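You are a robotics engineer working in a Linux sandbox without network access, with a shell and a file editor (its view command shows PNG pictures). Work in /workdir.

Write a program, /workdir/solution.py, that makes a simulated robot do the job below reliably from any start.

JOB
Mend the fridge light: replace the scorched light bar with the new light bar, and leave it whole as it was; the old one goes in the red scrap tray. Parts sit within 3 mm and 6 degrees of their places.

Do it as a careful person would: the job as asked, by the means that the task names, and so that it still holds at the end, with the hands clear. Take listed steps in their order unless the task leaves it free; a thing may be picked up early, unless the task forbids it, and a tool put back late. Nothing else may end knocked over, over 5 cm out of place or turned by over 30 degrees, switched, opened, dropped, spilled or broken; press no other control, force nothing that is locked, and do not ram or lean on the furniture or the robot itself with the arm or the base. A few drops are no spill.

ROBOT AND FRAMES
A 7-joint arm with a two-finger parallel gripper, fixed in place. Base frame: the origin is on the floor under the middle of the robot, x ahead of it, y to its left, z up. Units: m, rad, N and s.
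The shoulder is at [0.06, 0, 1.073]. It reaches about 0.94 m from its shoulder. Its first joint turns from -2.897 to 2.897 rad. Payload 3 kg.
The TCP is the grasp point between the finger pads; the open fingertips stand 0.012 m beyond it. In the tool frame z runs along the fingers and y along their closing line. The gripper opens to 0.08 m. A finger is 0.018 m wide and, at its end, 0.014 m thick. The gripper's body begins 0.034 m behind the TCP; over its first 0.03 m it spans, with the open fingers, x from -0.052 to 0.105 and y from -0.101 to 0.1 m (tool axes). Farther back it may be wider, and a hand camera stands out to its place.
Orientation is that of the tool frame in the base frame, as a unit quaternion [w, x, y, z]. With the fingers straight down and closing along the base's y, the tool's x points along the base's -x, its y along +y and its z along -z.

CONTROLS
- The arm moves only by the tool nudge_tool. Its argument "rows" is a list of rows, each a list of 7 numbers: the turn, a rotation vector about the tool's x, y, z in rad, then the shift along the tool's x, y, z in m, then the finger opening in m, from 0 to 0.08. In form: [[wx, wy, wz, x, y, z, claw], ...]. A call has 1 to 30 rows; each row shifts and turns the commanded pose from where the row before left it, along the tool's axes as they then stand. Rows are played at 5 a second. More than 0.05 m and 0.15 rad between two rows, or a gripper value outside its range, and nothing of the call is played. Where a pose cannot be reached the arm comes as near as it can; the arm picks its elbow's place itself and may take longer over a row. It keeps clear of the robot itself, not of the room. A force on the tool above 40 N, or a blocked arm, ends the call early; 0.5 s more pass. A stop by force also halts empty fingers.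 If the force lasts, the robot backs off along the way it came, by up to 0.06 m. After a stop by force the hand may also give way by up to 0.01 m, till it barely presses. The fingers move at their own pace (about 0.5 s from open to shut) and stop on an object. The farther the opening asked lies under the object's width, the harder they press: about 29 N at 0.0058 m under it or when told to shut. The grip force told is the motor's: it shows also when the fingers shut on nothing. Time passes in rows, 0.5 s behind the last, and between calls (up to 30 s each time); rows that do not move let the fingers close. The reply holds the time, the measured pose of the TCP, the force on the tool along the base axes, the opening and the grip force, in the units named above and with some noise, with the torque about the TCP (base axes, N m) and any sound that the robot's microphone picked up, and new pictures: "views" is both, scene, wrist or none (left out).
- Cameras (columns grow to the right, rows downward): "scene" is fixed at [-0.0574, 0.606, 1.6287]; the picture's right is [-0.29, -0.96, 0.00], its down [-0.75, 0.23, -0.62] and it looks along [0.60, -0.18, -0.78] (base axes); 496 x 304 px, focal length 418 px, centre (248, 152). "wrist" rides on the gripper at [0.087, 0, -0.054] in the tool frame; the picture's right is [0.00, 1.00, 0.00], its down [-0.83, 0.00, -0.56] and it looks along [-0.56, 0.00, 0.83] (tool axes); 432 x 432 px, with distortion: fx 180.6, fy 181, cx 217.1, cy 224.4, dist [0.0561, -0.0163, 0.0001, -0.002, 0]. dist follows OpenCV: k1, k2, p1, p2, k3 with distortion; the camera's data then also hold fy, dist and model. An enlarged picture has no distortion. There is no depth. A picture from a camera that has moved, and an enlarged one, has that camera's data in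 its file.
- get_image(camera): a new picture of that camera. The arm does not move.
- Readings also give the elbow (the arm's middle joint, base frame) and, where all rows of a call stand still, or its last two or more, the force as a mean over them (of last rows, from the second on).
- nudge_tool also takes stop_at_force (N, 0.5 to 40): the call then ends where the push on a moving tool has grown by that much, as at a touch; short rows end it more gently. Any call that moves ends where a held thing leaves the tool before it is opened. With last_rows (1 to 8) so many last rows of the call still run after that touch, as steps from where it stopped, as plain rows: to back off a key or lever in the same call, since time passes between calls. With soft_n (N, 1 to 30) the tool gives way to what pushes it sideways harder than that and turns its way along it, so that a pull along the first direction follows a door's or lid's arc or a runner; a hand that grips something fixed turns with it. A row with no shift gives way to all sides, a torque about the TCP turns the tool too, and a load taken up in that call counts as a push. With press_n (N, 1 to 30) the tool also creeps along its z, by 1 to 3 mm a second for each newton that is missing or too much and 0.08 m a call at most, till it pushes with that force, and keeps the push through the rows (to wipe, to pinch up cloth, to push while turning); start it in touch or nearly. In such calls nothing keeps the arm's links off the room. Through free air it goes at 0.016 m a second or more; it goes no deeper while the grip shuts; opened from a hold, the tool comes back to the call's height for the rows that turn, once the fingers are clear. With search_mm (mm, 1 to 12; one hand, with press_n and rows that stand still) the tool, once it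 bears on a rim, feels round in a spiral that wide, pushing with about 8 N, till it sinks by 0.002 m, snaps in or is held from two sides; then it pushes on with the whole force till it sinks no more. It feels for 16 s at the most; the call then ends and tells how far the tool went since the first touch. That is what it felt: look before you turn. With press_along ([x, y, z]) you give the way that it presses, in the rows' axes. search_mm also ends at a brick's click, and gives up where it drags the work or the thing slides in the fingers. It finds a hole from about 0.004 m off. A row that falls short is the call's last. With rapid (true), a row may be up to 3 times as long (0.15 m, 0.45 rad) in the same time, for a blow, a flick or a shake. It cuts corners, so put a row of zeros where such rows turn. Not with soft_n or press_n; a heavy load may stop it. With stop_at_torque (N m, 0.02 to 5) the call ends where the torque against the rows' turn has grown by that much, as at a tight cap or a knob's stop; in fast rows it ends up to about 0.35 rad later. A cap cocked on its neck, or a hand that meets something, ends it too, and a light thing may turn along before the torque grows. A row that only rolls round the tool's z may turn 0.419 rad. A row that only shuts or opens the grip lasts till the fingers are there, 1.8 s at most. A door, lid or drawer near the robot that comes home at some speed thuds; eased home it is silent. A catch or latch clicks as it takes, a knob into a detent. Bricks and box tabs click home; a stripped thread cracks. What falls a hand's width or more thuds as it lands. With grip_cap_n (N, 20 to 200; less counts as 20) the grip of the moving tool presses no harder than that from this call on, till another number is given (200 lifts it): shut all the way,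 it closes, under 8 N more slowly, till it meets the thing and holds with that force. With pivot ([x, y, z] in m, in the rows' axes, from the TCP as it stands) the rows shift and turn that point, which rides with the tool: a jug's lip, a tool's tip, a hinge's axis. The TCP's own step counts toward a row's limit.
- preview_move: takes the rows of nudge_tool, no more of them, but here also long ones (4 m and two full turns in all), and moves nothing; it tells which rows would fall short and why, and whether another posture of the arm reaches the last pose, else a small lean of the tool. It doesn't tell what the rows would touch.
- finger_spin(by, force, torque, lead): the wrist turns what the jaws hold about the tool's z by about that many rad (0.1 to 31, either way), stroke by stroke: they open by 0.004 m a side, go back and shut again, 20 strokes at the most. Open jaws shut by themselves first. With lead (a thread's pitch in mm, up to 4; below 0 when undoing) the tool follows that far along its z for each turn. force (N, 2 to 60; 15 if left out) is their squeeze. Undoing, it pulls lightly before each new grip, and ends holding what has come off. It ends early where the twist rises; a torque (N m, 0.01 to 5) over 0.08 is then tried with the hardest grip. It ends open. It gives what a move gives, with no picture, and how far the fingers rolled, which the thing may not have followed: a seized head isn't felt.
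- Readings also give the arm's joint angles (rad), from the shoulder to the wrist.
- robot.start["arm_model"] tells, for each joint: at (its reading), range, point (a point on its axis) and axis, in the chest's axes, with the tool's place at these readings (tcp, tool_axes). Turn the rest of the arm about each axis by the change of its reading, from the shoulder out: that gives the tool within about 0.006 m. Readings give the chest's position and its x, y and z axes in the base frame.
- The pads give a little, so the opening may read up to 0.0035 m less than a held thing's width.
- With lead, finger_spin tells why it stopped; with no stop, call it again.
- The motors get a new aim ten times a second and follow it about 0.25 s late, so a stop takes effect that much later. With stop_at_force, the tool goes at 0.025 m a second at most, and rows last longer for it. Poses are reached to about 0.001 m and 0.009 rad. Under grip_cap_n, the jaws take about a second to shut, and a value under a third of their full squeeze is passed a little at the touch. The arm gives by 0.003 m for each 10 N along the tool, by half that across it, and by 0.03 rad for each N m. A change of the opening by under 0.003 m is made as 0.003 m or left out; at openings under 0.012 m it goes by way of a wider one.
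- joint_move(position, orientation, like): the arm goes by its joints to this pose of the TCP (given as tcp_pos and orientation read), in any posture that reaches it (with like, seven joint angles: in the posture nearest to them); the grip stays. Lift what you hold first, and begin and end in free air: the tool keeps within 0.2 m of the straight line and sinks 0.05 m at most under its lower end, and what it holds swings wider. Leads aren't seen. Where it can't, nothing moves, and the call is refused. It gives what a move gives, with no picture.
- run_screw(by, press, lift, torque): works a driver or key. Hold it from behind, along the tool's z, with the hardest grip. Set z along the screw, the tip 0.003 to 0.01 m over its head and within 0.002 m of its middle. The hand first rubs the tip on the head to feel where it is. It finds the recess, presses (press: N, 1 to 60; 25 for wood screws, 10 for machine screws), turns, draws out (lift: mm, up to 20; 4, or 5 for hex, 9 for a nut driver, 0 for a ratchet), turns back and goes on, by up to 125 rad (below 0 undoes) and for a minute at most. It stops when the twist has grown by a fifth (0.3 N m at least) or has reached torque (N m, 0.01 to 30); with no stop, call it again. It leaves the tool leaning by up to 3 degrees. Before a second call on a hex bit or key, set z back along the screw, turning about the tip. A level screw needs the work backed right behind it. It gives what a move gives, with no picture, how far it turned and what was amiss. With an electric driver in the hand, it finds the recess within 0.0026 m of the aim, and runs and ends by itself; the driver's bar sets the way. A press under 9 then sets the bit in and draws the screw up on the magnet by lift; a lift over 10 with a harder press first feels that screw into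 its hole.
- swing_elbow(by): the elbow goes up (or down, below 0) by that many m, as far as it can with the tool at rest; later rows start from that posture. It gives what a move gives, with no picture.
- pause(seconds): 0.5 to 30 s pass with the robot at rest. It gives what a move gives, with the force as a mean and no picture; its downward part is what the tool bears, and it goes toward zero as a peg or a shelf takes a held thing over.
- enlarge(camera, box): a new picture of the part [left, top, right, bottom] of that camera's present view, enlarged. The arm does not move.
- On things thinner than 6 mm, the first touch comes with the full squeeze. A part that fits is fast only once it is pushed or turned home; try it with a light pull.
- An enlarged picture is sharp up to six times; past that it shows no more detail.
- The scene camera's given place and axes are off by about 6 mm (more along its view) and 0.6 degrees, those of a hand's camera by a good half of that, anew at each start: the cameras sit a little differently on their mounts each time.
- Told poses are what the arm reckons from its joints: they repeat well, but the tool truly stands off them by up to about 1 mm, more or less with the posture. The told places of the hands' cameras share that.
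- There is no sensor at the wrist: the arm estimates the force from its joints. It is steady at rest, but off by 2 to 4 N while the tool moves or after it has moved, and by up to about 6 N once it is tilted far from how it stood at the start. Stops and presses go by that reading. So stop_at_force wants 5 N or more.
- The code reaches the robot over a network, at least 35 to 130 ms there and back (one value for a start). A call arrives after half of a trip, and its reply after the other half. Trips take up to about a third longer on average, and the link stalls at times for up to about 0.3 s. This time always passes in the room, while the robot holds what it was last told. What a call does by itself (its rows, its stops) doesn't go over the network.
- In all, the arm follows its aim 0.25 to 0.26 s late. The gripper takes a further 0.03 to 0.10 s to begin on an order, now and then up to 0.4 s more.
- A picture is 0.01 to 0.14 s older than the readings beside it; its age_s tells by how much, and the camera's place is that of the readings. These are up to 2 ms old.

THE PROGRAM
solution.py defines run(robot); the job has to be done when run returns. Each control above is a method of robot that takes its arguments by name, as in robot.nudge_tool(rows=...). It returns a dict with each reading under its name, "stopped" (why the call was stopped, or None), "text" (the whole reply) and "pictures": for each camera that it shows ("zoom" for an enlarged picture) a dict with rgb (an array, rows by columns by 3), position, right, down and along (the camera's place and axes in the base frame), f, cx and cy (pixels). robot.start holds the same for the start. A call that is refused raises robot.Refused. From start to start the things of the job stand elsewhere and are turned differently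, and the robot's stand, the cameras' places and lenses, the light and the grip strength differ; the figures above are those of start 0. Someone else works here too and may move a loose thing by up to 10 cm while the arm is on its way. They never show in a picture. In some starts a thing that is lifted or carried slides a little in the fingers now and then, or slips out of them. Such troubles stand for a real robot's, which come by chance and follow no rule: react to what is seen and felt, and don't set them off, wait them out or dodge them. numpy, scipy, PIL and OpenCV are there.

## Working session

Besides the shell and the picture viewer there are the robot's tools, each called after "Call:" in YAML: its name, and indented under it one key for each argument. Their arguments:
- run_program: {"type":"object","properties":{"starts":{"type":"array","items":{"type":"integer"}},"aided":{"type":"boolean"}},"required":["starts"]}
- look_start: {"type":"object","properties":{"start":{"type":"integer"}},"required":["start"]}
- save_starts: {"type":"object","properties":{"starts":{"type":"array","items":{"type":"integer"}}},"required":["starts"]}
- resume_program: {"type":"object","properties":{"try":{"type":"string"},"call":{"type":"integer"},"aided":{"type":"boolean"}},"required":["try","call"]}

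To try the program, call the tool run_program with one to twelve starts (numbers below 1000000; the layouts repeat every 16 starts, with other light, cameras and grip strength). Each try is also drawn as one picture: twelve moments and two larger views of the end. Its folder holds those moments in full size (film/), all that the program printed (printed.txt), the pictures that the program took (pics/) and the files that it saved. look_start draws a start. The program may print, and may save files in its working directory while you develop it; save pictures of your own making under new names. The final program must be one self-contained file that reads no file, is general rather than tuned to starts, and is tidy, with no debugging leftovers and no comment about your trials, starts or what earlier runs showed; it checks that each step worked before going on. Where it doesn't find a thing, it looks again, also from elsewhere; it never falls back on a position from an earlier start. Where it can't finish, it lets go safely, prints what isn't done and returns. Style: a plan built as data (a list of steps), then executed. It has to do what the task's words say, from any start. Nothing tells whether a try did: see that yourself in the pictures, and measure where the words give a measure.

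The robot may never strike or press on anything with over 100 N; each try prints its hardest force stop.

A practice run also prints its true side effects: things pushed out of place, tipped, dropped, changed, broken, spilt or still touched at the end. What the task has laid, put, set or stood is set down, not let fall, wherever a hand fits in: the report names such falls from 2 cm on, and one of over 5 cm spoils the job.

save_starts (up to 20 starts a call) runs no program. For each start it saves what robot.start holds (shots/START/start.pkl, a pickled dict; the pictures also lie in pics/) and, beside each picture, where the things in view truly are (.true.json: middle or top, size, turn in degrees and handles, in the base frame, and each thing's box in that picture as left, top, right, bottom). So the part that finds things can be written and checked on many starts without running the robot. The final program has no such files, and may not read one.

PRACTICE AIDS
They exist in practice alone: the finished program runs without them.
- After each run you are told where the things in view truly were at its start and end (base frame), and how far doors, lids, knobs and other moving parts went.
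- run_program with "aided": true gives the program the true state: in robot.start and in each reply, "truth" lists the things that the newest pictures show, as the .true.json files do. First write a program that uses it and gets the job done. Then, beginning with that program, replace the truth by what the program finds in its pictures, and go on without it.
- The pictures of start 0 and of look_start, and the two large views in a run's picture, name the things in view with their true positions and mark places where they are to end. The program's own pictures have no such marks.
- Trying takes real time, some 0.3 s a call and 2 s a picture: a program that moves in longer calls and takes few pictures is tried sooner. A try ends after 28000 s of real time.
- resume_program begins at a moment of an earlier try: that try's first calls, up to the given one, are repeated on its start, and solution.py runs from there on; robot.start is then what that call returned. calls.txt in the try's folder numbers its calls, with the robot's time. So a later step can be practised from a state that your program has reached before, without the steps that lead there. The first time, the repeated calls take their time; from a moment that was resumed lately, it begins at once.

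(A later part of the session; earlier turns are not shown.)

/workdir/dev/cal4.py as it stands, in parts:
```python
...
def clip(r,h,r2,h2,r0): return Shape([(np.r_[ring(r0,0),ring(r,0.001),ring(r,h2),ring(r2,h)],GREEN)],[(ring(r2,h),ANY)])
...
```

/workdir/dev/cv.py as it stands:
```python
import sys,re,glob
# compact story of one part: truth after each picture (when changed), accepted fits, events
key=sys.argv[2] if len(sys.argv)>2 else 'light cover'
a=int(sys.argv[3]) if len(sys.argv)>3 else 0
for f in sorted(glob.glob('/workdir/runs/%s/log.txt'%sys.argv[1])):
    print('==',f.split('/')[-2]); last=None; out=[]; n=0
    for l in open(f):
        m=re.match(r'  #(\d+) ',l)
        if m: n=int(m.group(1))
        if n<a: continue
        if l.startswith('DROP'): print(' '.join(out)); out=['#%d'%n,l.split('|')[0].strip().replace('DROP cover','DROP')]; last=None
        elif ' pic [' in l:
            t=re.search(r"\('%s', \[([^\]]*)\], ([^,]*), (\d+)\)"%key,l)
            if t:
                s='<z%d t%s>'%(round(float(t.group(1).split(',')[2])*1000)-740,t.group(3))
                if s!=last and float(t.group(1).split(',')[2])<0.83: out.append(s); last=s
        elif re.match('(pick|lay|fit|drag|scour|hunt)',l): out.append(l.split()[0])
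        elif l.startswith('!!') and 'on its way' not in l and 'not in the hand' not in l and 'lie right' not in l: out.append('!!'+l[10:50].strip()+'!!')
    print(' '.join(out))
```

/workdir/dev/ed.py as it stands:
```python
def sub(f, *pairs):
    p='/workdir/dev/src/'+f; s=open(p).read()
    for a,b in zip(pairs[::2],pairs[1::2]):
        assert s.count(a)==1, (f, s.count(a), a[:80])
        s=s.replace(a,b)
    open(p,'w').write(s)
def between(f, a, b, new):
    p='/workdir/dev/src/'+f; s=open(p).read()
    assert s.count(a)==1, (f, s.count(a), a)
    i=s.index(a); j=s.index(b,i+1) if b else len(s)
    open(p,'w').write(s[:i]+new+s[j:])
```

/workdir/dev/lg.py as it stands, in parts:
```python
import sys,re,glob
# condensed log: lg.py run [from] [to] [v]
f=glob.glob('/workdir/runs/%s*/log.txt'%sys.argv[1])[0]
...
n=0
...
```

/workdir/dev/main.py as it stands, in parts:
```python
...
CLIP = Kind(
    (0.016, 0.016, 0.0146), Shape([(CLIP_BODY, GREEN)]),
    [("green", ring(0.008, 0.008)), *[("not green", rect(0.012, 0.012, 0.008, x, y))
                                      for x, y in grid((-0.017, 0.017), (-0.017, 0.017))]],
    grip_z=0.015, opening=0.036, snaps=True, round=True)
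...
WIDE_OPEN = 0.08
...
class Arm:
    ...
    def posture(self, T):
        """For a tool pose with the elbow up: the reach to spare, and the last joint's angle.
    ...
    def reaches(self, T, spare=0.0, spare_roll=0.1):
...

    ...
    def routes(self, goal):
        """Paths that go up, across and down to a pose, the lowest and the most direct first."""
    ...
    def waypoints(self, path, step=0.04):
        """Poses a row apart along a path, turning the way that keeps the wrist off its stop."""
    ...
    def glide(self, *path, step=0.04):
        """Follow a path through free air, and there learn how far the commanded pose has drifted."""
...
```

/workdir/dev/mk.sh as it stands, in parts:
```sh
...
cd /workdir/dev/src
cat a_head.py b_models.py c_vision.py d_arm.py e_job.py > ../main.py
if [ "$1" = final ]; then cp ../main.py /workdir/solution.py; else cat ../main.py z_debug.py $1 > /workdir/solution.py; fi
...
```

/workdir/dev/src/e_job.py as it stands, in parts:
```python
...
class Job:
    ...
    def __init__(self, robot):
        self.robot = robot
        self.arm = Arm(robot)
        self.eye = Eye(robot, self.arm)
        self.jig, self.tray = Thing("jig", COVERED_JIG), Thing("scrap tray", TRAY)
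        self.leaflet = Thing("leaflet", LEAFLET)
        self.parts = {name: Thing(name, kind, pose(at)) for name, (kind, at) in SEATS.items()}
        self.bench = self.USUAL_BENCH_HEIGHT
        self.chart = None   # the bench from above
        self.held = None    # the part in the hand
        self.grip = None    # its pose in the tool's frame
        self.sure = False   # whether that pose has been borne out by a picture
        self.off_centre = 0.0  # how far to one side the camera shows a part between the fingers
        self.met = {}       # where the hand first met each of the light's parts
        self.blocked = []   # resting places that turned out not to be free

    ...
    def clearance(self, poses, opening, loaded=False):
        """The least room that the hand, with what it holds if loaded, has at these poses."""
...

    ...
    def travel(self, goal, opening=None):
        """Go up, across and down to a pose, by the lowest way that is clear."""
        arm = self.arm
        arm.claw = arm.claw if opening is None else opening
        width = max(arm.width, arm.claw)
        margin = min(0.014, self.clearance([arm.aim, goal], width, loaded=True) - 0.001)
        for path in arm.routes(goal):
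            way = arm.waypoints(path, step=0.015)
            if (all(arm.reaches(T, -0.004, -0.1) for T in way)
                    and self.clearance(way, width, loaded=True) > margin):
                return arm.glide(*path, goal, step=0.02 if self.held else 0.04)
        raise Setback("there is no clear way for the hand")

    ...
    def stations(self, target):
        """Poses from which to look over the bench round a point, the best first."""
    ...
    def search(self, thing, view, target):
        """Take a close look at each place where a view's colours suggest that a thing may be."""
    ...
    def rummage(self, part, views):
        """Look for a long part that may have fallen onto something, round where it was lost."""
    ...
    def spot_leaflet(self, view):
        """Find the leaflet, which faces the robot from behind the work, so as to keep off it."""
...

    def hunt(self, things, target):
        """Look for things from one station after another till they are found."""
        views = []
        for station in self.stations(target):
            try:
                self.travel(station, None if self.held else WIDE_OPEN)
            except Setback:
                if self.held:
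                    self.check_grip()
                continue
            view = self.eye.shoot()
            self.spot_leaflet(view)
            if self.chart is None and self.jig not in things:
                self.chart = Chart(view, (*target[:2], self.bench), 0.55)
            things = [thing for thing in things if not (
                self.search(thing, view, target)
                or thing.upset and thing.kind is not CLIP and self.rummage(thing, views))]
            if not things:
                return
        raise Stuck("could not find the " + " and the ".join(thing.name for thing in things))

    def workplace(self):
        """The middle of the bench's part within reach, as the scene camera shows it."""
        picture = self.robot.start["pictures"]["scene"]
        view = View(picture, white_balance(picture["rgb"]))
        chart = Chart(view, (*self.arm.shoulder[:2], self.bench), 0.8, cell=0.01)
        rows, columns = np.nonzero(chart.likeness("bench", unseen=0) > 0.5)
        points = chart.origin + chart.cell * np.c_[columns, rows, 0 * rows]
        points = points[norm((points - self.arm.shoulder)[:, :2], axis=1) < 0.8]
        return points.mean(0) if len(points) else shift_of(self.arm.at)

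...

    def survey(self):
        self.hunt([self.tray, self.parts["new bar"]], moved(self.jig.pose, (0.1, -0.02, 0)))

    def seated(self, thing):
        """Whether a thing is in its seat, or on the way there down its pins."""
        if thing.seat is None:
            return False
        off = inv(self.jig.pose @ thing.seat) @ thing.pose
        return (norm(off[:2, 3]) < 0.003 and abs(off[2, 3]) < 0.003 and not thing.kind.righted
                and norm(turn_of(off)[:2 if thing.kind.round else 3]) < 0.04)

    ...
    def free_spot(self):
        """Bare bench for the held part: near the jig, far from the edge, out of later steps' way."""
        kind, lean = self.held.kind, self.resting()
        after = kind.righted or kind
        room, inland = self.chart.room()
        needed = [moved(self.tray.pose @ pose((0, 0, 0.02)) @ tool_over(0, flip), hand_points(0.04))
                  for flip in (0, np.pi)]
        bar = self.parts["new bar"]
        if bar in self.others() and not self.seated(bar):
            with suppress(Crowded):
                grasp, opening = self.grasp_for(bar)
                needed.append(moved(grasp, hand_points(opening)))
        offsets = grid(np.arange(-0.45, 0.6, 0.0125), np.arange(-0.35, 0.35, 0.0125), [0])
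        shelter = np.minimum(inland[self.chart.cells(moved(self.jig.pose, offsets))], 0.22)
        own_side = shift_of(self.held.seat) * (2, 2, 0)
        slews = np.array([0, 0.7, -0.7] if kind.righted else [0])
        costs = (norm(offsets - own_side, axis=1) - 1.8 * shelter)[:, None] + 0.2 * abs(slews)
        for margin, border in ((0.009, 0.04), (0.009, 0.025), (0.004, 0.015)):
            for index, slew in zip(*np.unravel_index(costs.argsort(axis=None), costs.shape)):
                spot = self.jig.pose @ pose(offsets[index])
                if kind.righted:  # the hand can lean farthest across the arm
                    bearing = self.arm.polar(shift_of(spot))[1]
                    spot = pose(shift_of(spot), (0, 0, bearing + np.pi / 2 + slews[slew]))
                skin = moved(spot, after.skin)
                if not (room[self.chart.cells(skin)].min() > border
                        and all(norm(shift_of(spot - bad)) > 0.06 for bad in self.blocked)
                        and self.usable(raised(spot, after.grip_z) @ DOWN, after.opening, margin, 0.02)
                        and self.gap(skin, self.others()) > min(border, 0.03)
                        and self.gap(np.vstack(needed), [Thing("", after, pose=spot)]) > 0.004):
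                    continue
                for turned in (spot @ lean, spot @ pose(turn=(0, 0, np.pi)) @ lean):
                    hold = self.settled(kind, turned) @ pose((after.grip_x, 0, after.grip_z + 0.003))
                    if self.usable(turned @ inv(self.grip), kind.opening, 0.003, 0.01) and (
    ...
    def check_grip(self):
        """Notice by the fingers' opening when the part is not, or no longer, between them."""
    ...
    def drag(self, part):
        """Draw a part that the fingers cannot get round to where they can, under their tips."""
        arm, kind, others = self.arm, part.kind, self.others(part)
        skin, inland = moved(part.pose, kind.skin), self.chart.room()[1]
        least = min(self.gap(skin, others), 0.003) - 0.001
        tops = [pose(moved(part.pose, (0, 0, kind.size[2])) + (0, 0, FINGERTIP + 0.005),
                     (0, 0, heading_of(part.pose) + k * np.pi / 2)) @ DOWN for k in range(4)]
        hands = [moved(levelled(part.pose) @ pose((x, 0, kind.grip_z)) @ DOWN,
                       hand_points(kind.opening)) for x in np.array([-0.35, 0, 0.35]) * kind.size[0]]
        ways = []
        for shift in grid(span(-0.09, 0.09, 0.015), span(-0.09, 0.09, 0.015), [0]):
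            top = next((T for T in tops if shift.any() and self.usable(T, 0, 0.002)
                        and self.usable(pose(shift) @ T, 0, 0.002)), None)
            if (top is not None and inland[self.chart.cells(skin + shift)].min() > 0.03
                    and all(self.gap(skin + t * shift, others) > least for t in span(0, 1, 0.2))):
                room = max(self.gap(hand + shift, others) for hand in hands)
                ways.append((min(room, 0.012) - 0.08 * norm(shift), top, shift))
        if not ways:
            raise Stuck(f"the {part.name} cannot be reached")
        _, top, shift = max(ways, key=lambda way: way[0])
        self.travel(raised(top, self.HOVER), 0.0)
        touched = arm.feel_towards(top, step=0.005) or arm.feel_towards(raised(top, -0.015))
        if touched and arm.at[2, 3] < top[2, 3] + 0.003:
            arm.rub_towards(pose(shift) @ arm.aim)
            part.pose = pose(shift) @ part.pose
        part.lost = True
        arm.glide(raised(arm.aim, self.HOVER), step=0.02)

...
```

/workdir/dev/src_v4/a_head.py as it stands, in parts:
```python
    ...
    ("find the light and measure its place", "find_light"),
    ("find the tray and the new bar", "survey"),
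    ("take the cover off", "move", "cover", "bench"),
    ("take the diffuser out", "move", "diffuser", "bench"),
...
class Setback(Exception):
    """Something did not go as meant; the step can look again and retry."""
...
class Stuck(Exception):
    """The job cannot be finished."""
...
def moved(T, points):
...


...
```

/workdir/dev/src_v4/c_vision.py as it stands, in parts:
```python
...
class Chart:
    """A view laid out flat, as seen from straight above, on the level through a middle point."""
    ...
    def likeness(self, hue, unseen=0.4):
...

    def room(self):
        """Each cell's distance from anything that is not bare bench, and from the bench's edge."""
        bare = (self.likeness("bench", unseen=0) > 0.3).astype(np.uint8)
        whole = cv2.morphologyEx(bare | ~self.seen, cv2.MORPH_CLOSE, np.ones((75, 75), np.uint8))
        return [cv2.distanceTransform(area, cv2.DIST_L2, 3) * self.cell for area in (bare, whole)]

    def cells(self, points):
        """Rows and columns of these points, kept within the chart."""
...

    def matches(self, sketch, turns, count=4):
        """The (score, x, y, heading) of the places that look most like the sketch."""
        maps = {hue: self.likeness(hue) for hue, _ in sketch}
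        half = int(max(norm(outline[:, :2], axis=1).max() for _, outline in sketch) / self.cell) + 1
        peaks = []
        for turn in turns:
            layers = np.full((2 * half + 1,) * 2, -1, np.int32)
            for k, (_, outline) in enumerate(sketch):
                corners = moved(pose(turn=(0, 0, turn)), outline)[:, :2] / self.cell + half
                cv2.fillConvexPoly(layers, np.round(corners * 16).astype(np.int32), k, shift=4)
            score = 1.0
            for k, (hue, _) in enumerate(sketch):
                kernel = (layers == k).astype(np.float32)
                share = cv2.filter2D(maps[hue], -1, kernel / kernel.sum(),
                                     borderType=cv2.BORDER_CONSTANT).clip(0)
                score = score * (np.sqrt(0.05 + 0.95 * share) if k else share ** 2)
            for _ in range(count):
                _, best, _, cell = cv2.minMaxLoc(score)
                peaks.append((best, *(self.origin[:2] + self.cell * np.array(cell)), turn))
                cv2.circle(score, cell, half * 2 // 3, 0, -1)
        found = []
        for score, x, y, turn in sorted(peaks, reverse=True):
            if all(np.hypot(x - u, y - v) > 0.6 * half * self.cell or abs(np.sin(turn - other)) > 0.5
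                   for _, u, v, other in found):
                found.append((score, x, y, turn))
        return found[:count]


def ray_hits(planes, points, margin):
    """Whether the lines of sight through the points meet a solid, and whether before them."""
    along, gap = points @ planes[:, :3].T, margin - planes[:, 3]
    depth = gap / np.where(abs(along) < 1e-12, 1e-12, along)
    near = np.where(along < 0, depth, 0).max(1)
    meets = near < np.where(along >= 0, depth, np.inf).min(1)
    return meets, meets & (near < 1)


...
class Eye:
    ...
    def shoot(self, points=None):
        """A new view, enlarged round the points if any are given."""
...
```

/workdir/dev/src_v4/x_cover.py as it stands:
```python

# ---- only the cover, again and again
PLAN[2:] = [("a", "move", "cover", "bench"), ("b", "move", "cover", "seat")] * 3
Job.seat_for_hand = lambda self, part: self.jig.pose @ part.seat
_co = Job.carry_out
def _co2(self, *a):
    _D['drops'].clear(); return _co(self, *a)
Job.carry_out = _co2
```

View /workdir/runs/040_start121/film.png

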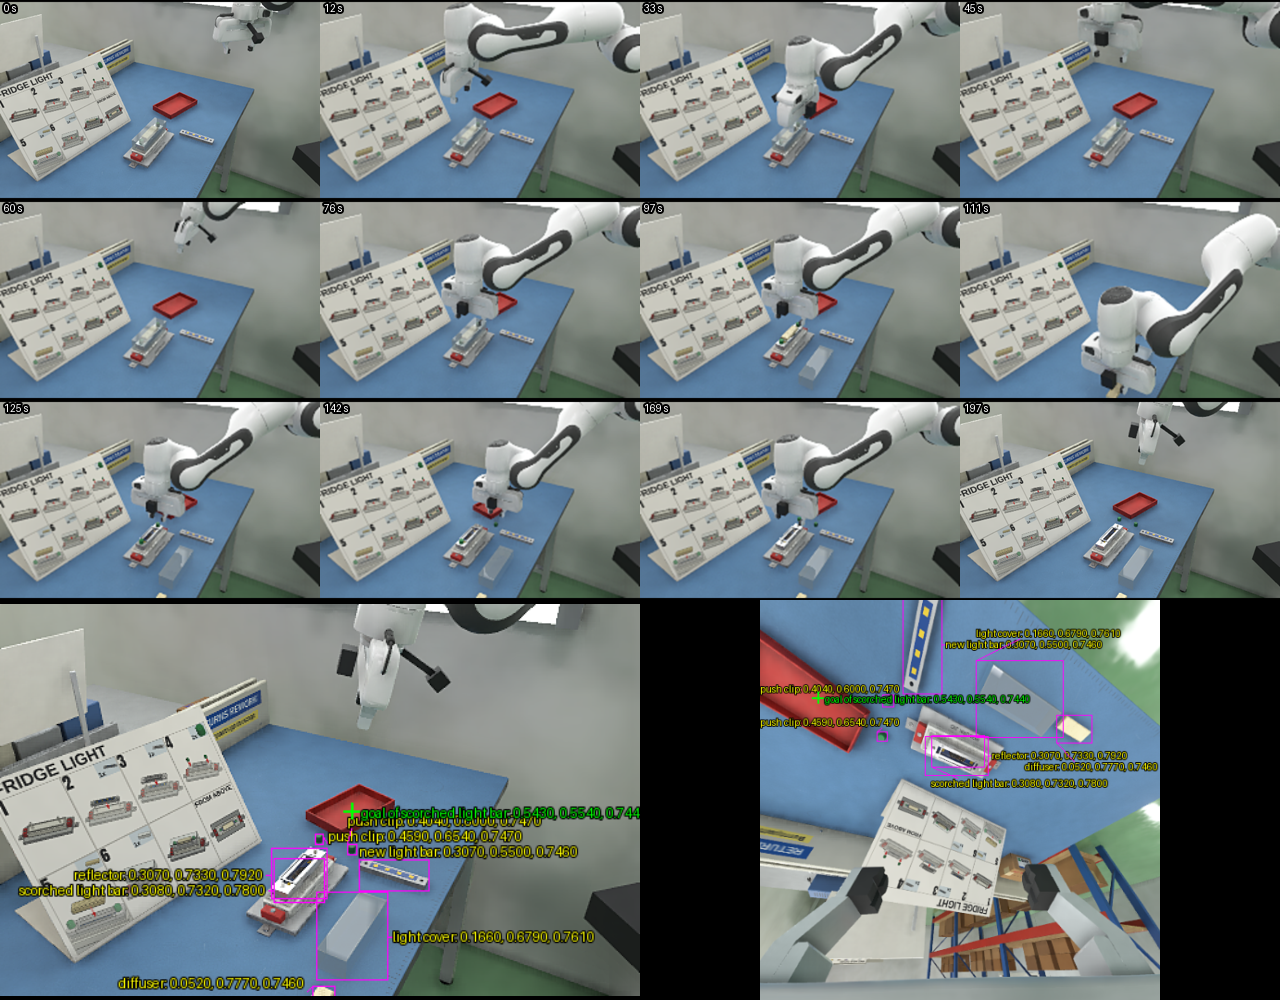

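```bash
cd /workdir; python3 dev/lg.py 040_start121 0 36 v | cut -c1-330 | head -80; grep -n "stopped in" runs/040_start121/log.txt | cut -c1-700; ls runs/040_start121/pics | head -30
```

```text
hunt
  #1 t3.2 n13  at 365.3 380.5 1100.4 | 249 117 -2234  F [0.5, 0.2, 0.6] w79.9/80 g0
    matches white [[0.706, 0.371, 0.924, -0.877]]
    fit LEAFLET sup 1.00  at 367.8 934.8 740.0 | -0 0 -927  moved -10.5 4.0 0.0 | -0 0 -49
    matches white [[0.319, 0.315, 0.719, 2.4], [0.262, 0.285, 0.769, 1.4], [0.256, 0.523, 0.836, 0.7], [0.217, 0.315, 0.736, 3.0], [0.211, 0.528, 0.839, 0.1], [0.193, 0.29, 0.756, 0.4], [0.163, 0.35, 
    fit COVERED_JIG sup 0.62  at 313.0 725.5 740.7 | -1 0 2371  moved 6.0 -3.4 0.7 | -0 1 -29
calibrate
  #5 t11.5 n21  at -0.1 36.6 209.7 | -0 7 -1504  F [-0.5, -0.6, 0.0] w79.9/80 g0  ['out of reach, approached as far as the arm can: row 15 (row 15: the arm is stretched; short by 0.004 m and 0.0 rad)'
  #6 t12.4 n0 {'by': 0.2} at -0.1 37.5 209.2 | -0 7 -1504  F [0.0, -0.1, -0.1] w79.9/-1 g0  ['out of reach, approached as far as the arm can: row 1']
!! Setback the arm was stopped on its way
hunt
  #7 t17.2 n19  at 275.2 -209.7 361.3 | 158 176 -1462  F [-1.4, -0.3, -0.2] w79.9/80 g0
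    matches white [[0.741, 0.373, 0.922, -0.921]]
    fit LEAFLET sup 1.00  at -106.2 187.8 0.0 | -0 0 -157  moved -13.4 3.2 0.0 | -0 0 -7
    matches white [[0.325, 0.315, 0.718, 2.3], [0.259, 0.285, 0.766, 1.4], [0.257, 0.52, 0.836, 0.7], [0.217, 0.315, 0.736, 3.0], [0.209, 0.528, 0.838, 0.1], [0.19, 0.29, 0.756, 0.4], [0.159, 0.35, 0.
    fit COVERED_JIG sup 0.70  at -2.3 1.7 -2.5 | -1 -0 3139  moved 9.3 -4.4 -2.5 | -0 0 68
calibrate
  #11 t27.5 n18  at 0.9 -0.9 123.5 | 4 -3 -1496  F [-0.1, -0.7, 0.5] w79.9/80 g0
  #13 t33.3 n26  at -3.1 -39.4 126.2 | -4 -2 1504  F [0.3, -0.8, 0.4] w79.9/80 g0
  #15 t36.8 n14  at -0.2 0.3 126.0 | 1 -2 -1  F [-0.9, 0.1, -0.4] w79.9/80 g0
  #17 t38.6 n6 saf6 at -0.6 0.2 97.4 | 1 -2 -1  F [-1.1, -0.3, 1.2] w20.2/20 g0
  #18 t40.5 n12 saf6 at -0.5 -0.2 90.6 | 1 -2 -1  F [-0.7, -0.8, 1.1] w20.2/20 g0 TOUCH
  #19 t41.8 n1  at -0.1 0.3 124.9 | 1 -2 -1  F [-1.2, -0.7, -0.1] w79.9/80 g0
   correction 2.8 -2.3 3.9 | -0 8 12 jig 307.8 732.2 740.2 | -0 0 -786
hunt
  #20 t45.1 n21  at 4.9 -0.3 351.4 | 1 -2 11  F [-0.6, -0.8, 0.3] w79.9/80 g0  ['out of reach, approached as far as the arm can: row 6 (row 6: the arm is stretched; short by 0.008 m and 0.0 rad)']
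  #21 t46.0 n0 {'by': 0.2} at 5.3 -0.3 351.9 | 1 -2 11  F [0.0, -0.4, 0.3] w79.9/-1 g0  ['out of reach, approached as far as the arm can: row 1']
  #22 t49.6 n15  at -49.6 -113.7 300.7 | 107 200 -972  F [-0.3, -1.1, 1.1] w79.9/80 g0
    matches white [[0.901, 0.363, 0.942, -0.941]]
    fit LEAFLET sup 0.76  at -107.0 187.1 0.0 | 0 0 -158  moved 2.4 0.2 0.0 | 0 0 -3
    matches red [[0.061, 0.542, 0.597, 0.4], [0.058, 0.509, 0.552, 1.7], [0.057, 0.497, 0.567, 1.0], [0.057, 0.537, 0.59, 3.0], [0.056, 0.539, 0.567, 2.3], [0.046, 0.719, 0.725, 0.6], [0.046, 0.182, 0
    fit TRAY sup 0.85  at 269.2 85.1 -0.0 | 0 0 1289  moved 16.9 -2.2 -0.0 | 0 0 103
    matches white [[0.183, 0.379, 0.687, 0.7], [0.169, 0.259, 0.8, 0.7], [0.157, 0.502, 0.8, 0.3], [0.156, 0.267, 0.817, 0.1], [0.155, 0.342, 0.662, 2.8], [0.155, 0.239, 0.765, 1.9], [0.152, 0.472, 0.
  #25 t59.9 n11  at 276.1 4.0 300.5 | 164 177 -1463  F [-0.6, -0.7, 0.3] w79.9/80 g0
    matches white [[0.692, 0.364, 0.941, -0.941]]
    matches white [[0.191, 0.257, 0.79, 1.5], [0.184, 0.344, 0.697, 0.1], [0.176, 0.344, 0.697, 1.4], [0.161, 0.502, 0.8, 0.3], [0.161, 0.302, 0.742, 1.4], [0.159, 0.477, 0.805, 2.4], [0.158, 0.602, 0
  #27 t66.6 n10  at 168.1 -208.4 330.0 | 136 195 -1221  F [0.2, -0.5, 0.8] w79.9/80 g0
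    matches white [[0.855, 0.359, 0.944, -0.941]]
    fit LEAFLET sup 1.00  at -107.6 186.9 -0.0 | -0 0 -159  moved 5.7 2.2 -0.0 | -0 0 -4
    matches white [[0.399, 0.307, 0.552, 0.8], [0.173, 0.342, 0.662, 2.8], [0.163, 0.349, 0.695, 0.2], [0.157, 0.499, 0.8, 0.3], [0.153, 0.249, 0.757, 1.9], [0.145, 0.482, 0.802, 2.6], [0.13, 0.602, 0
    fit NEW_BAR sup 0.98  at 127.7 -128.9 0.0 | -1 -0 1589  moved -1.1 -1.1 0.0 | -0 0 3
move cover bench
find cover
  #30 t75.7 n21  at -0.2 -0.0 125.1 | -2 4 0  F [-0.6, 0.4, 1.0] w79.9/80 g0
    fit JIG sup 1.00  at 0.1 -0.2 -0.0 | -0 0 0  moved 0.1 -0.2 -0.0 | -0 0 0
    fit COVER sup 1.00  at -0.0 -0.0 34.0 | -0 -0 1  moved 0.1 -0.2 -0.0 | -0 -0 1
pick cover
  #32 t77.0 n3  at -0.2 0.2 95.9 | -1 2 0  F [-0.3, 0.3, 0.3] w74.0/74 g0
  #33 t78.8 n6 saf6 at 0.4 0.6 65.5 | -1 2 0  F [-0.8, 0.6, 0.6] w74.0/74 g0
  #34 t80.5 n5  at 0.3 0.1 65.7 | -3 1 0  F [-0.3, 0.4, 0.9] w50.2/0 g38
KEYS ['stopped', 'text', 't', 'tcp_pos', 'orientation', 'force', 'wrist_torque', 'width', 'grip_force', 'joint angles', 'elbow', "joints allow a turn about the tool's z of", 'chest position', 'chest a
  #35 t82.3 n6  at -0.3 0.2 81.9 | -3 1 0  F [0.3, 0.8, -1.8] w50.2/0 g38  ['heard: pop']
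  #36 t83.3 n2  at -0.4 0.1 110.1 | -3 1 0  F [-0.1, 0.3, -1.5] w50.4/0 g38
   grip 0.3 -0.0 31.7 | -0 1 0
lay
31:  #18 t40.5 n12 {'stop_at_force': 6} at -0.5 -0.2 90.6 | 1 -2 -1  err -0.5 -0.2 17.0 | 1 -2 -1  F [-0.7, -0.8, 1.1] w20.2/20 g0 q7 -0.97,1.05,0.37 stopped in row 6: touch was asked; the commanded pose now li 
77:  #40 t91.0 n7 {'stop_at_force': 6} at -62.6 -137.0 31.4 | -1 2 0  err -0.4 0.3 8.1 | -1 4 0  F [-1.1, -2.0, 3.3] w50.4/0 g38 q7 -0.76,0.72,0.27 stopped in row 6: touch was asked; the commanded pose now li 
104:  #56 t117.0 n7 {'stop_at_force': 6} at -212.8 -148.6 16.7 | -1 -3 -0  err -0.1 1.3 7.5 | -1 3 -0  F [-0.4, -1.2, 0.6] w25.0/0 g38 q7 -0.65,1.01,0.30 stopped in row 7: touch was asked; the commanded pose now li 
130:  #71 t139.4 n7 {'stop_at_force': 6} at 162.0 -24.7 14.5 | 4 -5 -0  err -0.3 0.1 8.3 | 4 5 -0  F [-0.7, 0.0, 0.9] w15.1/0 g38 q7 -1.10,0.71,0.28 stopped in row 5: touch was asked; the commanded pose now li 
156:  #86 t163.4 n7 {'stop_at_force': 6} at 161.1 51.4 15.1 | 4 -5 -0  err -0.4 1.3 8.2 | 4 4 -0  F [0.2, -0.7, 2.2] w14.9/0 g38 q7 -1.19,0.95,0.29 stopped in row 6: touch was asked; the commanded pose now li 
177:  #98 t188.3 n19 {'stop_at_force': 6} at -0.0 0.5 60.5 | 2 1 -0  err -0.2 0.3 60.5 | 1 1 -0  F [-0.7, 0.7, 1.2] w33.1/0 g38 q7 -0.97,1.02,0.33 stopped in row 9: touch was asked; the commanded pose now li 
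000_scene.json
000_scene.png
000_wrist.json
000_wrist.png
002_zoom.json
002_zoom.png
003_zoom.json
003_zoom.png
005_zoom.json
005_zoom.png
010_zoom.json
010_zoom.png
011_zoom.json
011_zoom.png
013_zoom.json
013_zoom.png
016_zoom.json
016_zoom.png
019_zoom.json
019_zoom.png
021_zoom.json
021_zoom.png
030_zoom.json
030_zoom.png
031_zoom.json
031_zoom.png
035_zoom.json
035_zoom.png
038_zoom.json
038_zoom.png
```

```bash
cd /workdir; for s in 115 118; do echo == $s; grep -n -B14 -A12 '!! Setback something' runs/040_start$s/log.txt | cut -c1-230; done
```

```text
== 115
118-  #65 t112.7 n6  at -56.5 0.5 101.0 | -3 -0 -4  err 0.5 0.4 -0.0 | -3 -0 -4  F [-0.1, -0.5, 2.1] w36.0/36 g0 q7 -0.84,1.02,0.00  
119-  #66 t114.6 n7 {'stop_at_force': 6} at -56.5 0.8 70.7 | -3 -0 -4  err 0.5 0.7 -0.3 | -3 -0 -4  F [-1.0, -0.2, 1.8] w36.0/36 g0 q7 -0.84,0.98,0.01  
120-  #67 t116.4 n5  at -56.5 0.3 70.8 | -3 -0 -4  err 0.5 0.2 -0.2 | -3 -0 -4  F [-3.1, -1.5, 2.2] w15.0/0 g34 q7 -0.84,0.98,0.01  
121-  #68 t118.9 n6  at -56.7 0.6 86.7 | -3 -0 -4  err 0.3 0.5 -0.3 | -3 -0 -4  F [-0.4, 1.5, 1.5] w15.0/0 g34 q7 -0.84,1.00,0.01  ['heard: pop']
122-  #69 t119.7 n1  at -56.2 0.3 92.2 | -3 -0 -4  err 0.8 0.2 -0.8 | -3 -0 -4  F [-2.2, -2.0, 1.6] w15.0/0 g34 q7 -0.84,1.00,0.01  
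123-   grip 0.5 0.5 14.8 | 0 -0 -0
124-lay (cpu 15.5)
125-  #70 t123.8 n16  at -199.4 -150.0 66.2 | -3 -0 -4  err 0.1 -0.5 -0.6 | -3 0 -4  F [-1.0, 2.3, 0.3] w15.0/0 g34 q7 -0.56,1.02,0.04  
126-inspect_grip (cpu 15.6)
127-  #71 pic [178, 253, 250, 325] ('new light bar', [0.82, 0.13, 0.746], -174.0, 0) ('reflector', [0.635, 0.45, 0.792], -90.0, 0) ('diffuser', [0.535, 0.3, 0.746], -90.0, 0) ('push clip', [0.486, 0.649, 0.799], -91.0, 0) ('push c
128-    fit CLIP sup 1.00  at -199.1 -149.9 52.4 | -4 -18 -3  moved 0.9 0.0 1.0 | -0 -19 -0
129-   grip -0.2 0.5 13.8 | 0 19 -0
130-  #72 t126.0 n10 {'stop_at_force': 6} at -199.9 -149.7 39.6 | 1 13 -4  err -0.2 -0.2 20.8 | 1 -7 -4  F [-1.3, 0.6, 0.1] w15.0/0 g34 q7 -0.56,0.97,0.05 stopped in row 7: touch was asked; the commanded pose now li 
131-  #73 t126.7 n1  at -199.8 -150.2 65.3 | -6 17 -4  err 0.3 -0.7 -0.5 | -6 -2 -4  F [-0.8, -1.3, 2.2] w15.0/0 g34 q7 -0.56,0.99,0.06  
132:!! Setback something lies where the second clip was to go
133-move second clip bench (cpu 15.6)
134-lay (cpu 16.3)
135-  #74 t132.7 n23  at 136.5 -161.2 67.0 | -4 18 -4  err -0.9 0.8 1.2 | -4 -1 -4  F [-2.4, 0.6, 3.1] w15.0/0 g34 q7 -0.93,0.41,0.04  
136-inspect_grip (cpu 16.5)
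137-  #75 pic [178, 254, 250, 326] ('new light bar', [0.82, 0.13, 0.746], -174.0, 0) ('reflector', [0.635, 0.45, 0.792], -90.0, 0) ('diffuser', [0.535, 0.3, 0.746], -90.0, 0) ('push clip', [0.474, 0.313, 0.8], -91.0, 1) ('push cli
138-    fit CLIP sup 1.00  at 137.1 -161.3 52.9 | -6 -11 -2  moved 0.2 0.0 0.1 | -0 -11 -0
139-   grip -0.2 0.5 13.8 | 0 30 0
140-  #76 t136.2 n10 {'stop_at_force': 6} at 137.1 -162.0 18.7 | -1 27 -4  err -0.2 0.0 -0.1 | -1 -3 -4  F [0.6, -2.4, 3.7] w15.0/0 g34 q7 -0.93,0.29,0.05  
141-  #77 t137.6 n7 {'stop_at_force': 6} at 137.2 -162.1 14.8 | -1 27 -4  err -0.4 -0.1 9.0 | -1 -3 -4  F [-0.4, -2.8, 3.0] w15.0/0 g34 q7 -0.93,0.29,0.05 stopped in row 4: touch was asked; the commanded pose now li 
142-  #78 t138.7 n2  at 137.2 -162.1 14.8 | -1 27 -4  err -0.1 -0.1 -0.0 | -1 -3 -4  F [-0.7, -2.9, 2.7] w36.0/36 g0 q7 -0.93,0.29,0.05  
143-  #79 t139.9 n3  at 137.1 -161.5 54.7 | -1 27 -4  err -0.2 0.5 -0.1 | -1 -3 -4  F [-0.7, -1.3, -0.4] w36.0/36 g0 q7 -0.93,0.37,0.06  
144-  #80 t140.7 n1  at 137.6 -162.5 65.3 | -1 27 -4  err 0.3 -0.5 -0.4 | -1 -3 -4  F [0.2, 0.6, -0.1] w36.0/36 g0 q7 -0.93,0.39,0.06  
== 118
189-  #106 t179.1 n2  at 309.7 2.5 20.6 | -0 0 1131  err 0.1 0.5 -0.0 | -0 6 5  F [2.2, -1.1, 0.3] w34.3/34 g0 q7 -2.13,0.60,0.53  
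190-  #107 t180.2 n3  at 310.0 1.8 60.4 | -0 0 1131  err -0.4 -0.1 -0.2 | -0 6 5  F [-1.2, -0.9, -1.5] w34.3/34 g0 q7 -2.16,0.66,0.59  
191-  #108 t181.0 n1  at 310.5 2.1 71.9 | -0 0 1131  err -0.0 -0.3 0.2 | -0 6 5  F [-1.4, -1.6, -0.3] w34.3/34 g0 q7 -2.17,0.67,0.61  
192-  #109 pic [131, 124, 301, 294] ('new light bar', [0.557, 0.639, 0.746], 151.0, 0) ('reflector', [-0.055, 0.723, 0.746], -45.0, 0) ('diffuser', [0.238, 0.52, 0.746], -45.0, 0) ('push clip', [-0.01, 0.768, 0.747], -45.0, 0) ('p
193-    fit SCORCHED_BAR sup 0.77  at 310.2 3.1 3.9 | 1 -1 1134  moved 0.4 -0.4 -0.1 | 0 -1 3
194-move new bar seat (cpu 21.0)
195-find new bar (cpu 21.0)
196-  #110 t184.1 n10  at 291.3 213.3 70.3 | 121 13 281  err -0.4 0.4 0.3 | 1 -3 1  F [1.2, -0.2, 0.1] w38.4/38 g0 q7 -1.59,1.00,0.41  
197-  #111 pic [146, 124, 316, 294] ('new light bar', [0.557, 0.639, 0.746], 151.0, 0) ('reflector', [-0.055, 0.723, 0.746], -45.0, 0) ('diffuser', [0.238, 0.52, 0.746], -45.0, 0) ('push clip', [-0.01, 0.768, 0.747], -45.0, 0) ('p
198-    fit NEW_BAR sup 0.87  at 293.5 209.4 0.1 | 3 0 -2861  moved -0.6 3.9 -0.0 | -0 2 -0
199-pick new bar (cpu 21.3)
200-  #112 t185.6 n3  at 293.2 209.4 69.6 | 121 13 283  err -0.2 -0.0 -0.4 | 1 -2 2  F [-1.7, 0.3, -2.1] w38.4/38 g0 q7 -1.59,0.98,0.41  
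201-  #113 t188.6 n11 {'stop_at_force': 6} at 293.9 209.7 22.2 | 121 13 283  err 0.5 0.7 4.2 | 1 -2 2  F [0.7, -0.9, 1.0] w38.4/38 g0 q7 -1.60,0.95,0.39 stopped in row 11: touch was asked; the commanded pose now l 
202-  #114 t189.7 n2  at 293.9 209.2 74.2 | 121 13 283  err 0.3 -0.4 0.0 | 1 -2 2  F [0.4, -1.5, -1.3] w38.4/38 g0 q7 -1.59,0.98,0.41  
203:!! Setback something is in the way of the new bar
204-move new bar seat (cpu 21.4)
205-find new bar (cpu 21.4)
206-  #115 t191.0 n3  at 293.3 209.2 70.2 | 121 13 283  err -0.2 -0.2 0.3 | 1 -2 2  F [-0.3, -1.5, -1.7] w38.4/38 g0 q7 -1.59,0.97,0.40  
207-  #116 pic [145, 124, 315, 294] ('new light bar', [0.502, 0.688, 0.746], 151.0, 0) ('reflector', [-0.055, 0.723, 0.746], -45.0, 0) ('diffuser', [0.238, 0.52, 0.746], -45.0, 0) ('push clip', [-0.01, 0.768, 0.747], -45.0, 0) ('p
208-    fit NEW_BAR sup 0.00  at 294.5 205.8 0.1 | 3 0 -2872  moved 0.0 3.7 0.0 | -0 -0 -11
209-hunt (cpu 21.6)
210-  #117 t197.6 n28  at 306.7 100.5 359.3 | 161 178 -1444  err 0.1 0.0 -0.7 | 3 -0 0  F [0.0, 0.3, -0.9] w79.9/80 g0 q7 0.07,0.99,0.27  
211-  #118 pic [0, 0, 432, 432] ('new light bar', [0.502, 0.688, 0.746], 151.0, 0) ('reflector', [-0.055, 0.723, 0.746], -45.0, 0) ('diffuser', [0.238, 0.52, 0.746], -45.0, 0) ('push clip', [-0.01, 0.768, 0.747], -45.0, 0) ('push 
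212-    matches white [[0.798, 0.369, 0.863, -0.612]]
213-    fit LEAFLET sup 0.66  at -5.1 234.6 0.0 | -0 0 162  moved -8.0 0.4 0.0 | -0 0 -7
214-    matches white [[0.416, 0.502, 0.692, 2.6], [0.166, 0.207, 0.697, 1.5], [0.159, 0.512, 0.777, 2.8], [0.155, 0.272, 0.662, 1.9], [0.155, 0.537, 0.784, 0.6], [0.151, 0.252, 0.679, 2.8], [0.121, 0.257, 0.664, 0.2], [0.12, 0.8,
215-  #119 pic [211, 124, 289, 202] ('new light bar', [0.502, 0.688, 0.746], 151.0, 0) ('reflector', [-0.055, 0.723, 0.746], -45.0, 0) ('diffuser', [0.238, 0.52, 0.746], -45.0, 0) ('push clip', [-0.01, 0.768, 0.747], -45.0, 0) ('p
```

```bash
cd /workdir; python3 dev/cv.py "040*" | cut -c1-600; grep -c "out of reach" runs/040*/log.txt
```

```text
== 040_start112
hunt <z55 t0> hunt pick lay <z73 t0> <z21 t0> pick lay pick lay pick lay pick lay pick lay pick lay pick fit pick fit pick hunt pick fit pick hunt pick fit pick fit pick fit <z55 t0>
== 040_start113
hunt <z55 t0> hunt pick lay <z73 t0> <z21 t0> pick lay pick lay pick lay pick lay pick lay pick lay pick fit pick fit pick fit pick fit pick fit pick fit <z55 t0>
== 040_start114
hunt <z55 t0> hunt pick lay <z73 t0> <z21 t0> pick lay pick lay pick lay pick lay pick lay pick fit pick fit pick fit pick fit pick fit pick fit <z55 t0>
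== 040_start115
hunt <z55 t0> hunt pick lay <z73 t0> <z21 t0> pick lay pick lay pick lay !!something lies where the second clip wa!! lay pick lay pick lay pick fit pick fit pick fit pick fit pick fit pick fit <z55 t0>
== 040_start116
hunt <z55 t0> hunt pick lay <z74 t0> <z21 t0> pick lay pick lay pick lay pick lay pick lay pick lay pick fit pick fit pick fit pick fit hunt pick fit pick fit <z55 t0>
== 040_start117
hunt <z55 t0> hunt pick lay <z74 t0> <z21 t0> pick lay pick lay pick lay pick lay pick lay pick fit pick fit pick fit pick fit hunt pick fit pick fit pick fit <z55 t0>
== 040_start118
hunt <z55 t0> hunt pick lay <z73 t0> <z21 t0> pick lay pick lay pick lay pick lay pick lay pick !!something is in the way of the new bar!! hunt pick lay pick fit pick fit pick fit pick fit pick fit pick fit <z55 t0>
== 040_start119
hunt <z55 t0> hunt pick lay <z73 t0> <z21 t0> pick lay pick lay pick lay pick lay pick lay pick fit pick fit pick fit pick fit pick fit pick fit <z55 t0>
== 040_start120
hunt <z55 t0> hunt pick lay <z73 t0> <z21 t0> pick lay pick lay pick lay pick lay pick lay pick fit pick fit pick fit pick fit pick fit pick fit <z55 t0>
== 040_start121
hunt <z55 t0> hunt hunt pick lay <z74 t0> <z21 t0> pick lay pick lay pick lay pick !!here is no room to lay the reflector dow!!
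== 040_start122
hunt <z55 t0> hunt pick lay <z73 t0> <z21 t0> pick lay pick lay pick lay pick lay pick lay pick fit pick fit pick fit pick fit pick fit pick fit <z55 t0>
== 040_start123
hunt <z55 t0> hunt pick lay <z73 t0> <z21 t0> pick lay pick lay pick lay pick lay pick pick lay pick fit pick fit !!the reflector sits badly in the hand!! lay pick fit pick fit pick fit pick fit pick fit <z55 t0>
runs/040_start112/log.txt:0
runs/040_start113/log.txt:0
runs/040_start114/log.txt:0
runs/040_start115/log.txt:0
runs/040_start116/log.txt:0
runs/040_start117/log.txt:0
runs/040_start118/log.txt:0
runs/040_start119/log.txt:0
runs/040_start120/log.txt:0
runs/040_start121/log.txt:4
runs/040_start122/log.txt:0
runs/040_start123/log.txt:0
```

```bash
cd /workdir; PYTHONPATH=dev python3 - <<'EOF'
from ed import *
between('c_vision.py', "    def room(self):\n", "    def matches(self, sketch", "")
sub('c_vision.py',
'''def ray_hits(planes, points, margin):
''',
'''class BenchMap:
    """Where the bench has been seen to be bare, in any of the views so far."""

    def __init__(self, middle):
        self.middle, self.origin, self.cell = middle, None, None
        self.bare = self.seen = False

    def add(self, view):
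        chart = Chart(view, self.middle, 0.6)
        self.origin, self.cell = chart.origin, chart.cell
        self.bare, self.seen = self.bare | (chart.likeness("bench", 0) > 0.3), self.seen | chart.seen
        whole = cv2.morphologyEx(np.uint8(self.bare | ~self.seen), cv2.MORPH_CLOSE, np.ones((75, 75)))
        self.distances = self.cell * np.dstack(
            [cv2.distanceTransform(area, cv2.DIST_L2, 3) for area in (np.uint8(self.bare), whole)])

    def room(self, points):
        """How far these points are from anything that is not bare bench, and from the bench's edge."""
        index = np.round((points - self.origin)[:, :2] / self.cell).astype(int)
        columns, rows = index.clip(0, len(self.bare) - 1).T
        return self.distances[rows, columns].T


def ray_hits(planes, points, margin):
''')
sub('e_job.py',
"        self.chart = None   # the bench from above\n",
"        self.map = None     # where the bench is bare\n",
"""        for path in arm.routes(goal):
            way = arm.waypoints(path, step=0.015)
            if (all(arm.reaches(T, -0.004, -0.1) for T in way)
                    and self.clearance(way, width, loaded=True) > margin):
                return arm.glide(*path, goal, step=0.02 if self.held else 0.04)
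""",
"""        ample = min(0.01, *(arm.posture(T)[0] for T in (arm.aim, goal))) - 0.002
        for spare, path in itertools.product((ample, -0.004), arm.routes(goal)):
            way = arm.waypoints(path, step=0.015)
            if (all(arm.reaches(T, spare, -0.1) for T in way)
                    and self.clearance(way, width, loaded=True) > margin):
                return arm.glide(*path, goal, step=0.02 if self.held else 0.04)
""",
"""        room, inland = self.chart.room()
        needed""", "        needed",
"        shelter = np.minimum(inland[self.chart.cells(moved(self.jig.pose, offsets))], 0.22)\n",
"        shelter = np.minimum(self.map.room(moved(self.jig.pose, offsets))[1], 0.22)\n",
"if not (room[self.chart.cells(skin)].min() > border", "if not (self.map.room(skin)[0].min() > border",
"        skin, inland = moved(part.pose, kind.skin), self.chart.room()[1]\n",
"        skin = moved(part.pose, kind.skin)\n",
"inland[self.chart.cells(skin + shift)].min() > 0.03", "self.map.room(skin + shift)[1].min() > 0.03",
)
between('e_job.py', "    def hunt(self, things, target):", "    def workplace(self):",
'''    def look_around(self, target):
        """Views of the bench round a point, from one station after another."""
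        for station in self.stations(target):
            try:
                self.travel(station, None if self.held else WIDE_OPEN)
            except Setback:
                if self.held:
                    self.check_grip()
                continue
            view = self.eye.shoot()
            self.spot_leaflet(view)
            if self.map:
                self.map.add(view)
            yield view

    def hunt(self, things, target):
        """Look for things from one station after another till they are found."""
        views = []
        for view in self.look_around(target):
            things = [thing for thing in things if not (
                self.search(thing, view, target)
                or thing.upset and thing.kind is not CLIP and self.rummage(thing, views))]
            if not things:
                return
        raise Stuck("could not find the " + " and the ".join(thing.name for thing in things))

''')
between('e_job.py', "    def survey(self):", "    def seated(self, thing):",
'''    def map_bench(self):
        self.map = BenchMap(moved(self.jig.pose, (0.1, -0.02, 0)))
        if len(list(itertools.islice(self.look_around(self.map.middle), 3))) < 2:
            raise Setback("the bench could not be looked over")

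    def survey(self):
        self.hunt([self.tray, self.parts["new bar"]], self.map.middle)

''')
sub('a_head.py', '''    ("find the tray and the new bar", "survey"),
''', '''    ("see where the bench is bare", "map_bench"),
    ("find the tray and the new bar", "survey"),
''')
sub('x_cover.py', 'PLAN[2:]', 'PLAN[3:]')
EOF
grep -n "chart" dev/src/e_job.py; grep -n "PLAN" dev/src/x_*.py; dev/mk.sh
```

```text
136:        chart = Chart(view, (*target[:2], self.bench + level), 0.55)
137:        for score, x, y, heading in chart.matches(
177:        chart = Chart(view, (*middle[:2], self.bench), 0.6, cell=0.005)
179:        (score, x, y, heading), = chart.matches(LEAFLET.sketch, turns, 1)
214:        chart = Chart(view, (*self.arm.shoulder[:2], self.bench), 0.8, cell=0.01)
215:        rows, columns = np.nonzero(chart.likeness("bench", unseen=0) > 0.5)
216:        points = chart.origin + chart.cell * np.c_[columns, rows, 0 * rows]
dev/src/x_cover.py:3:PLAN[3:] = [("a", "move", "cover", "bench"), ("b", "move", "cover", "seat")] * 3
dev/src/x_run.py:40:PLAN[2:] = [("a", "move", "cover", "bench"), ("b", "move", "cover", "seat")] * 3
dev/src/x_stat.py:58:PLAN[:] = PLAN[:8]
dev/src/x_stat.py:60:PLAN[:] = [("",) + s[1:] for s in PLAN]
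1515 dev/main.py
```

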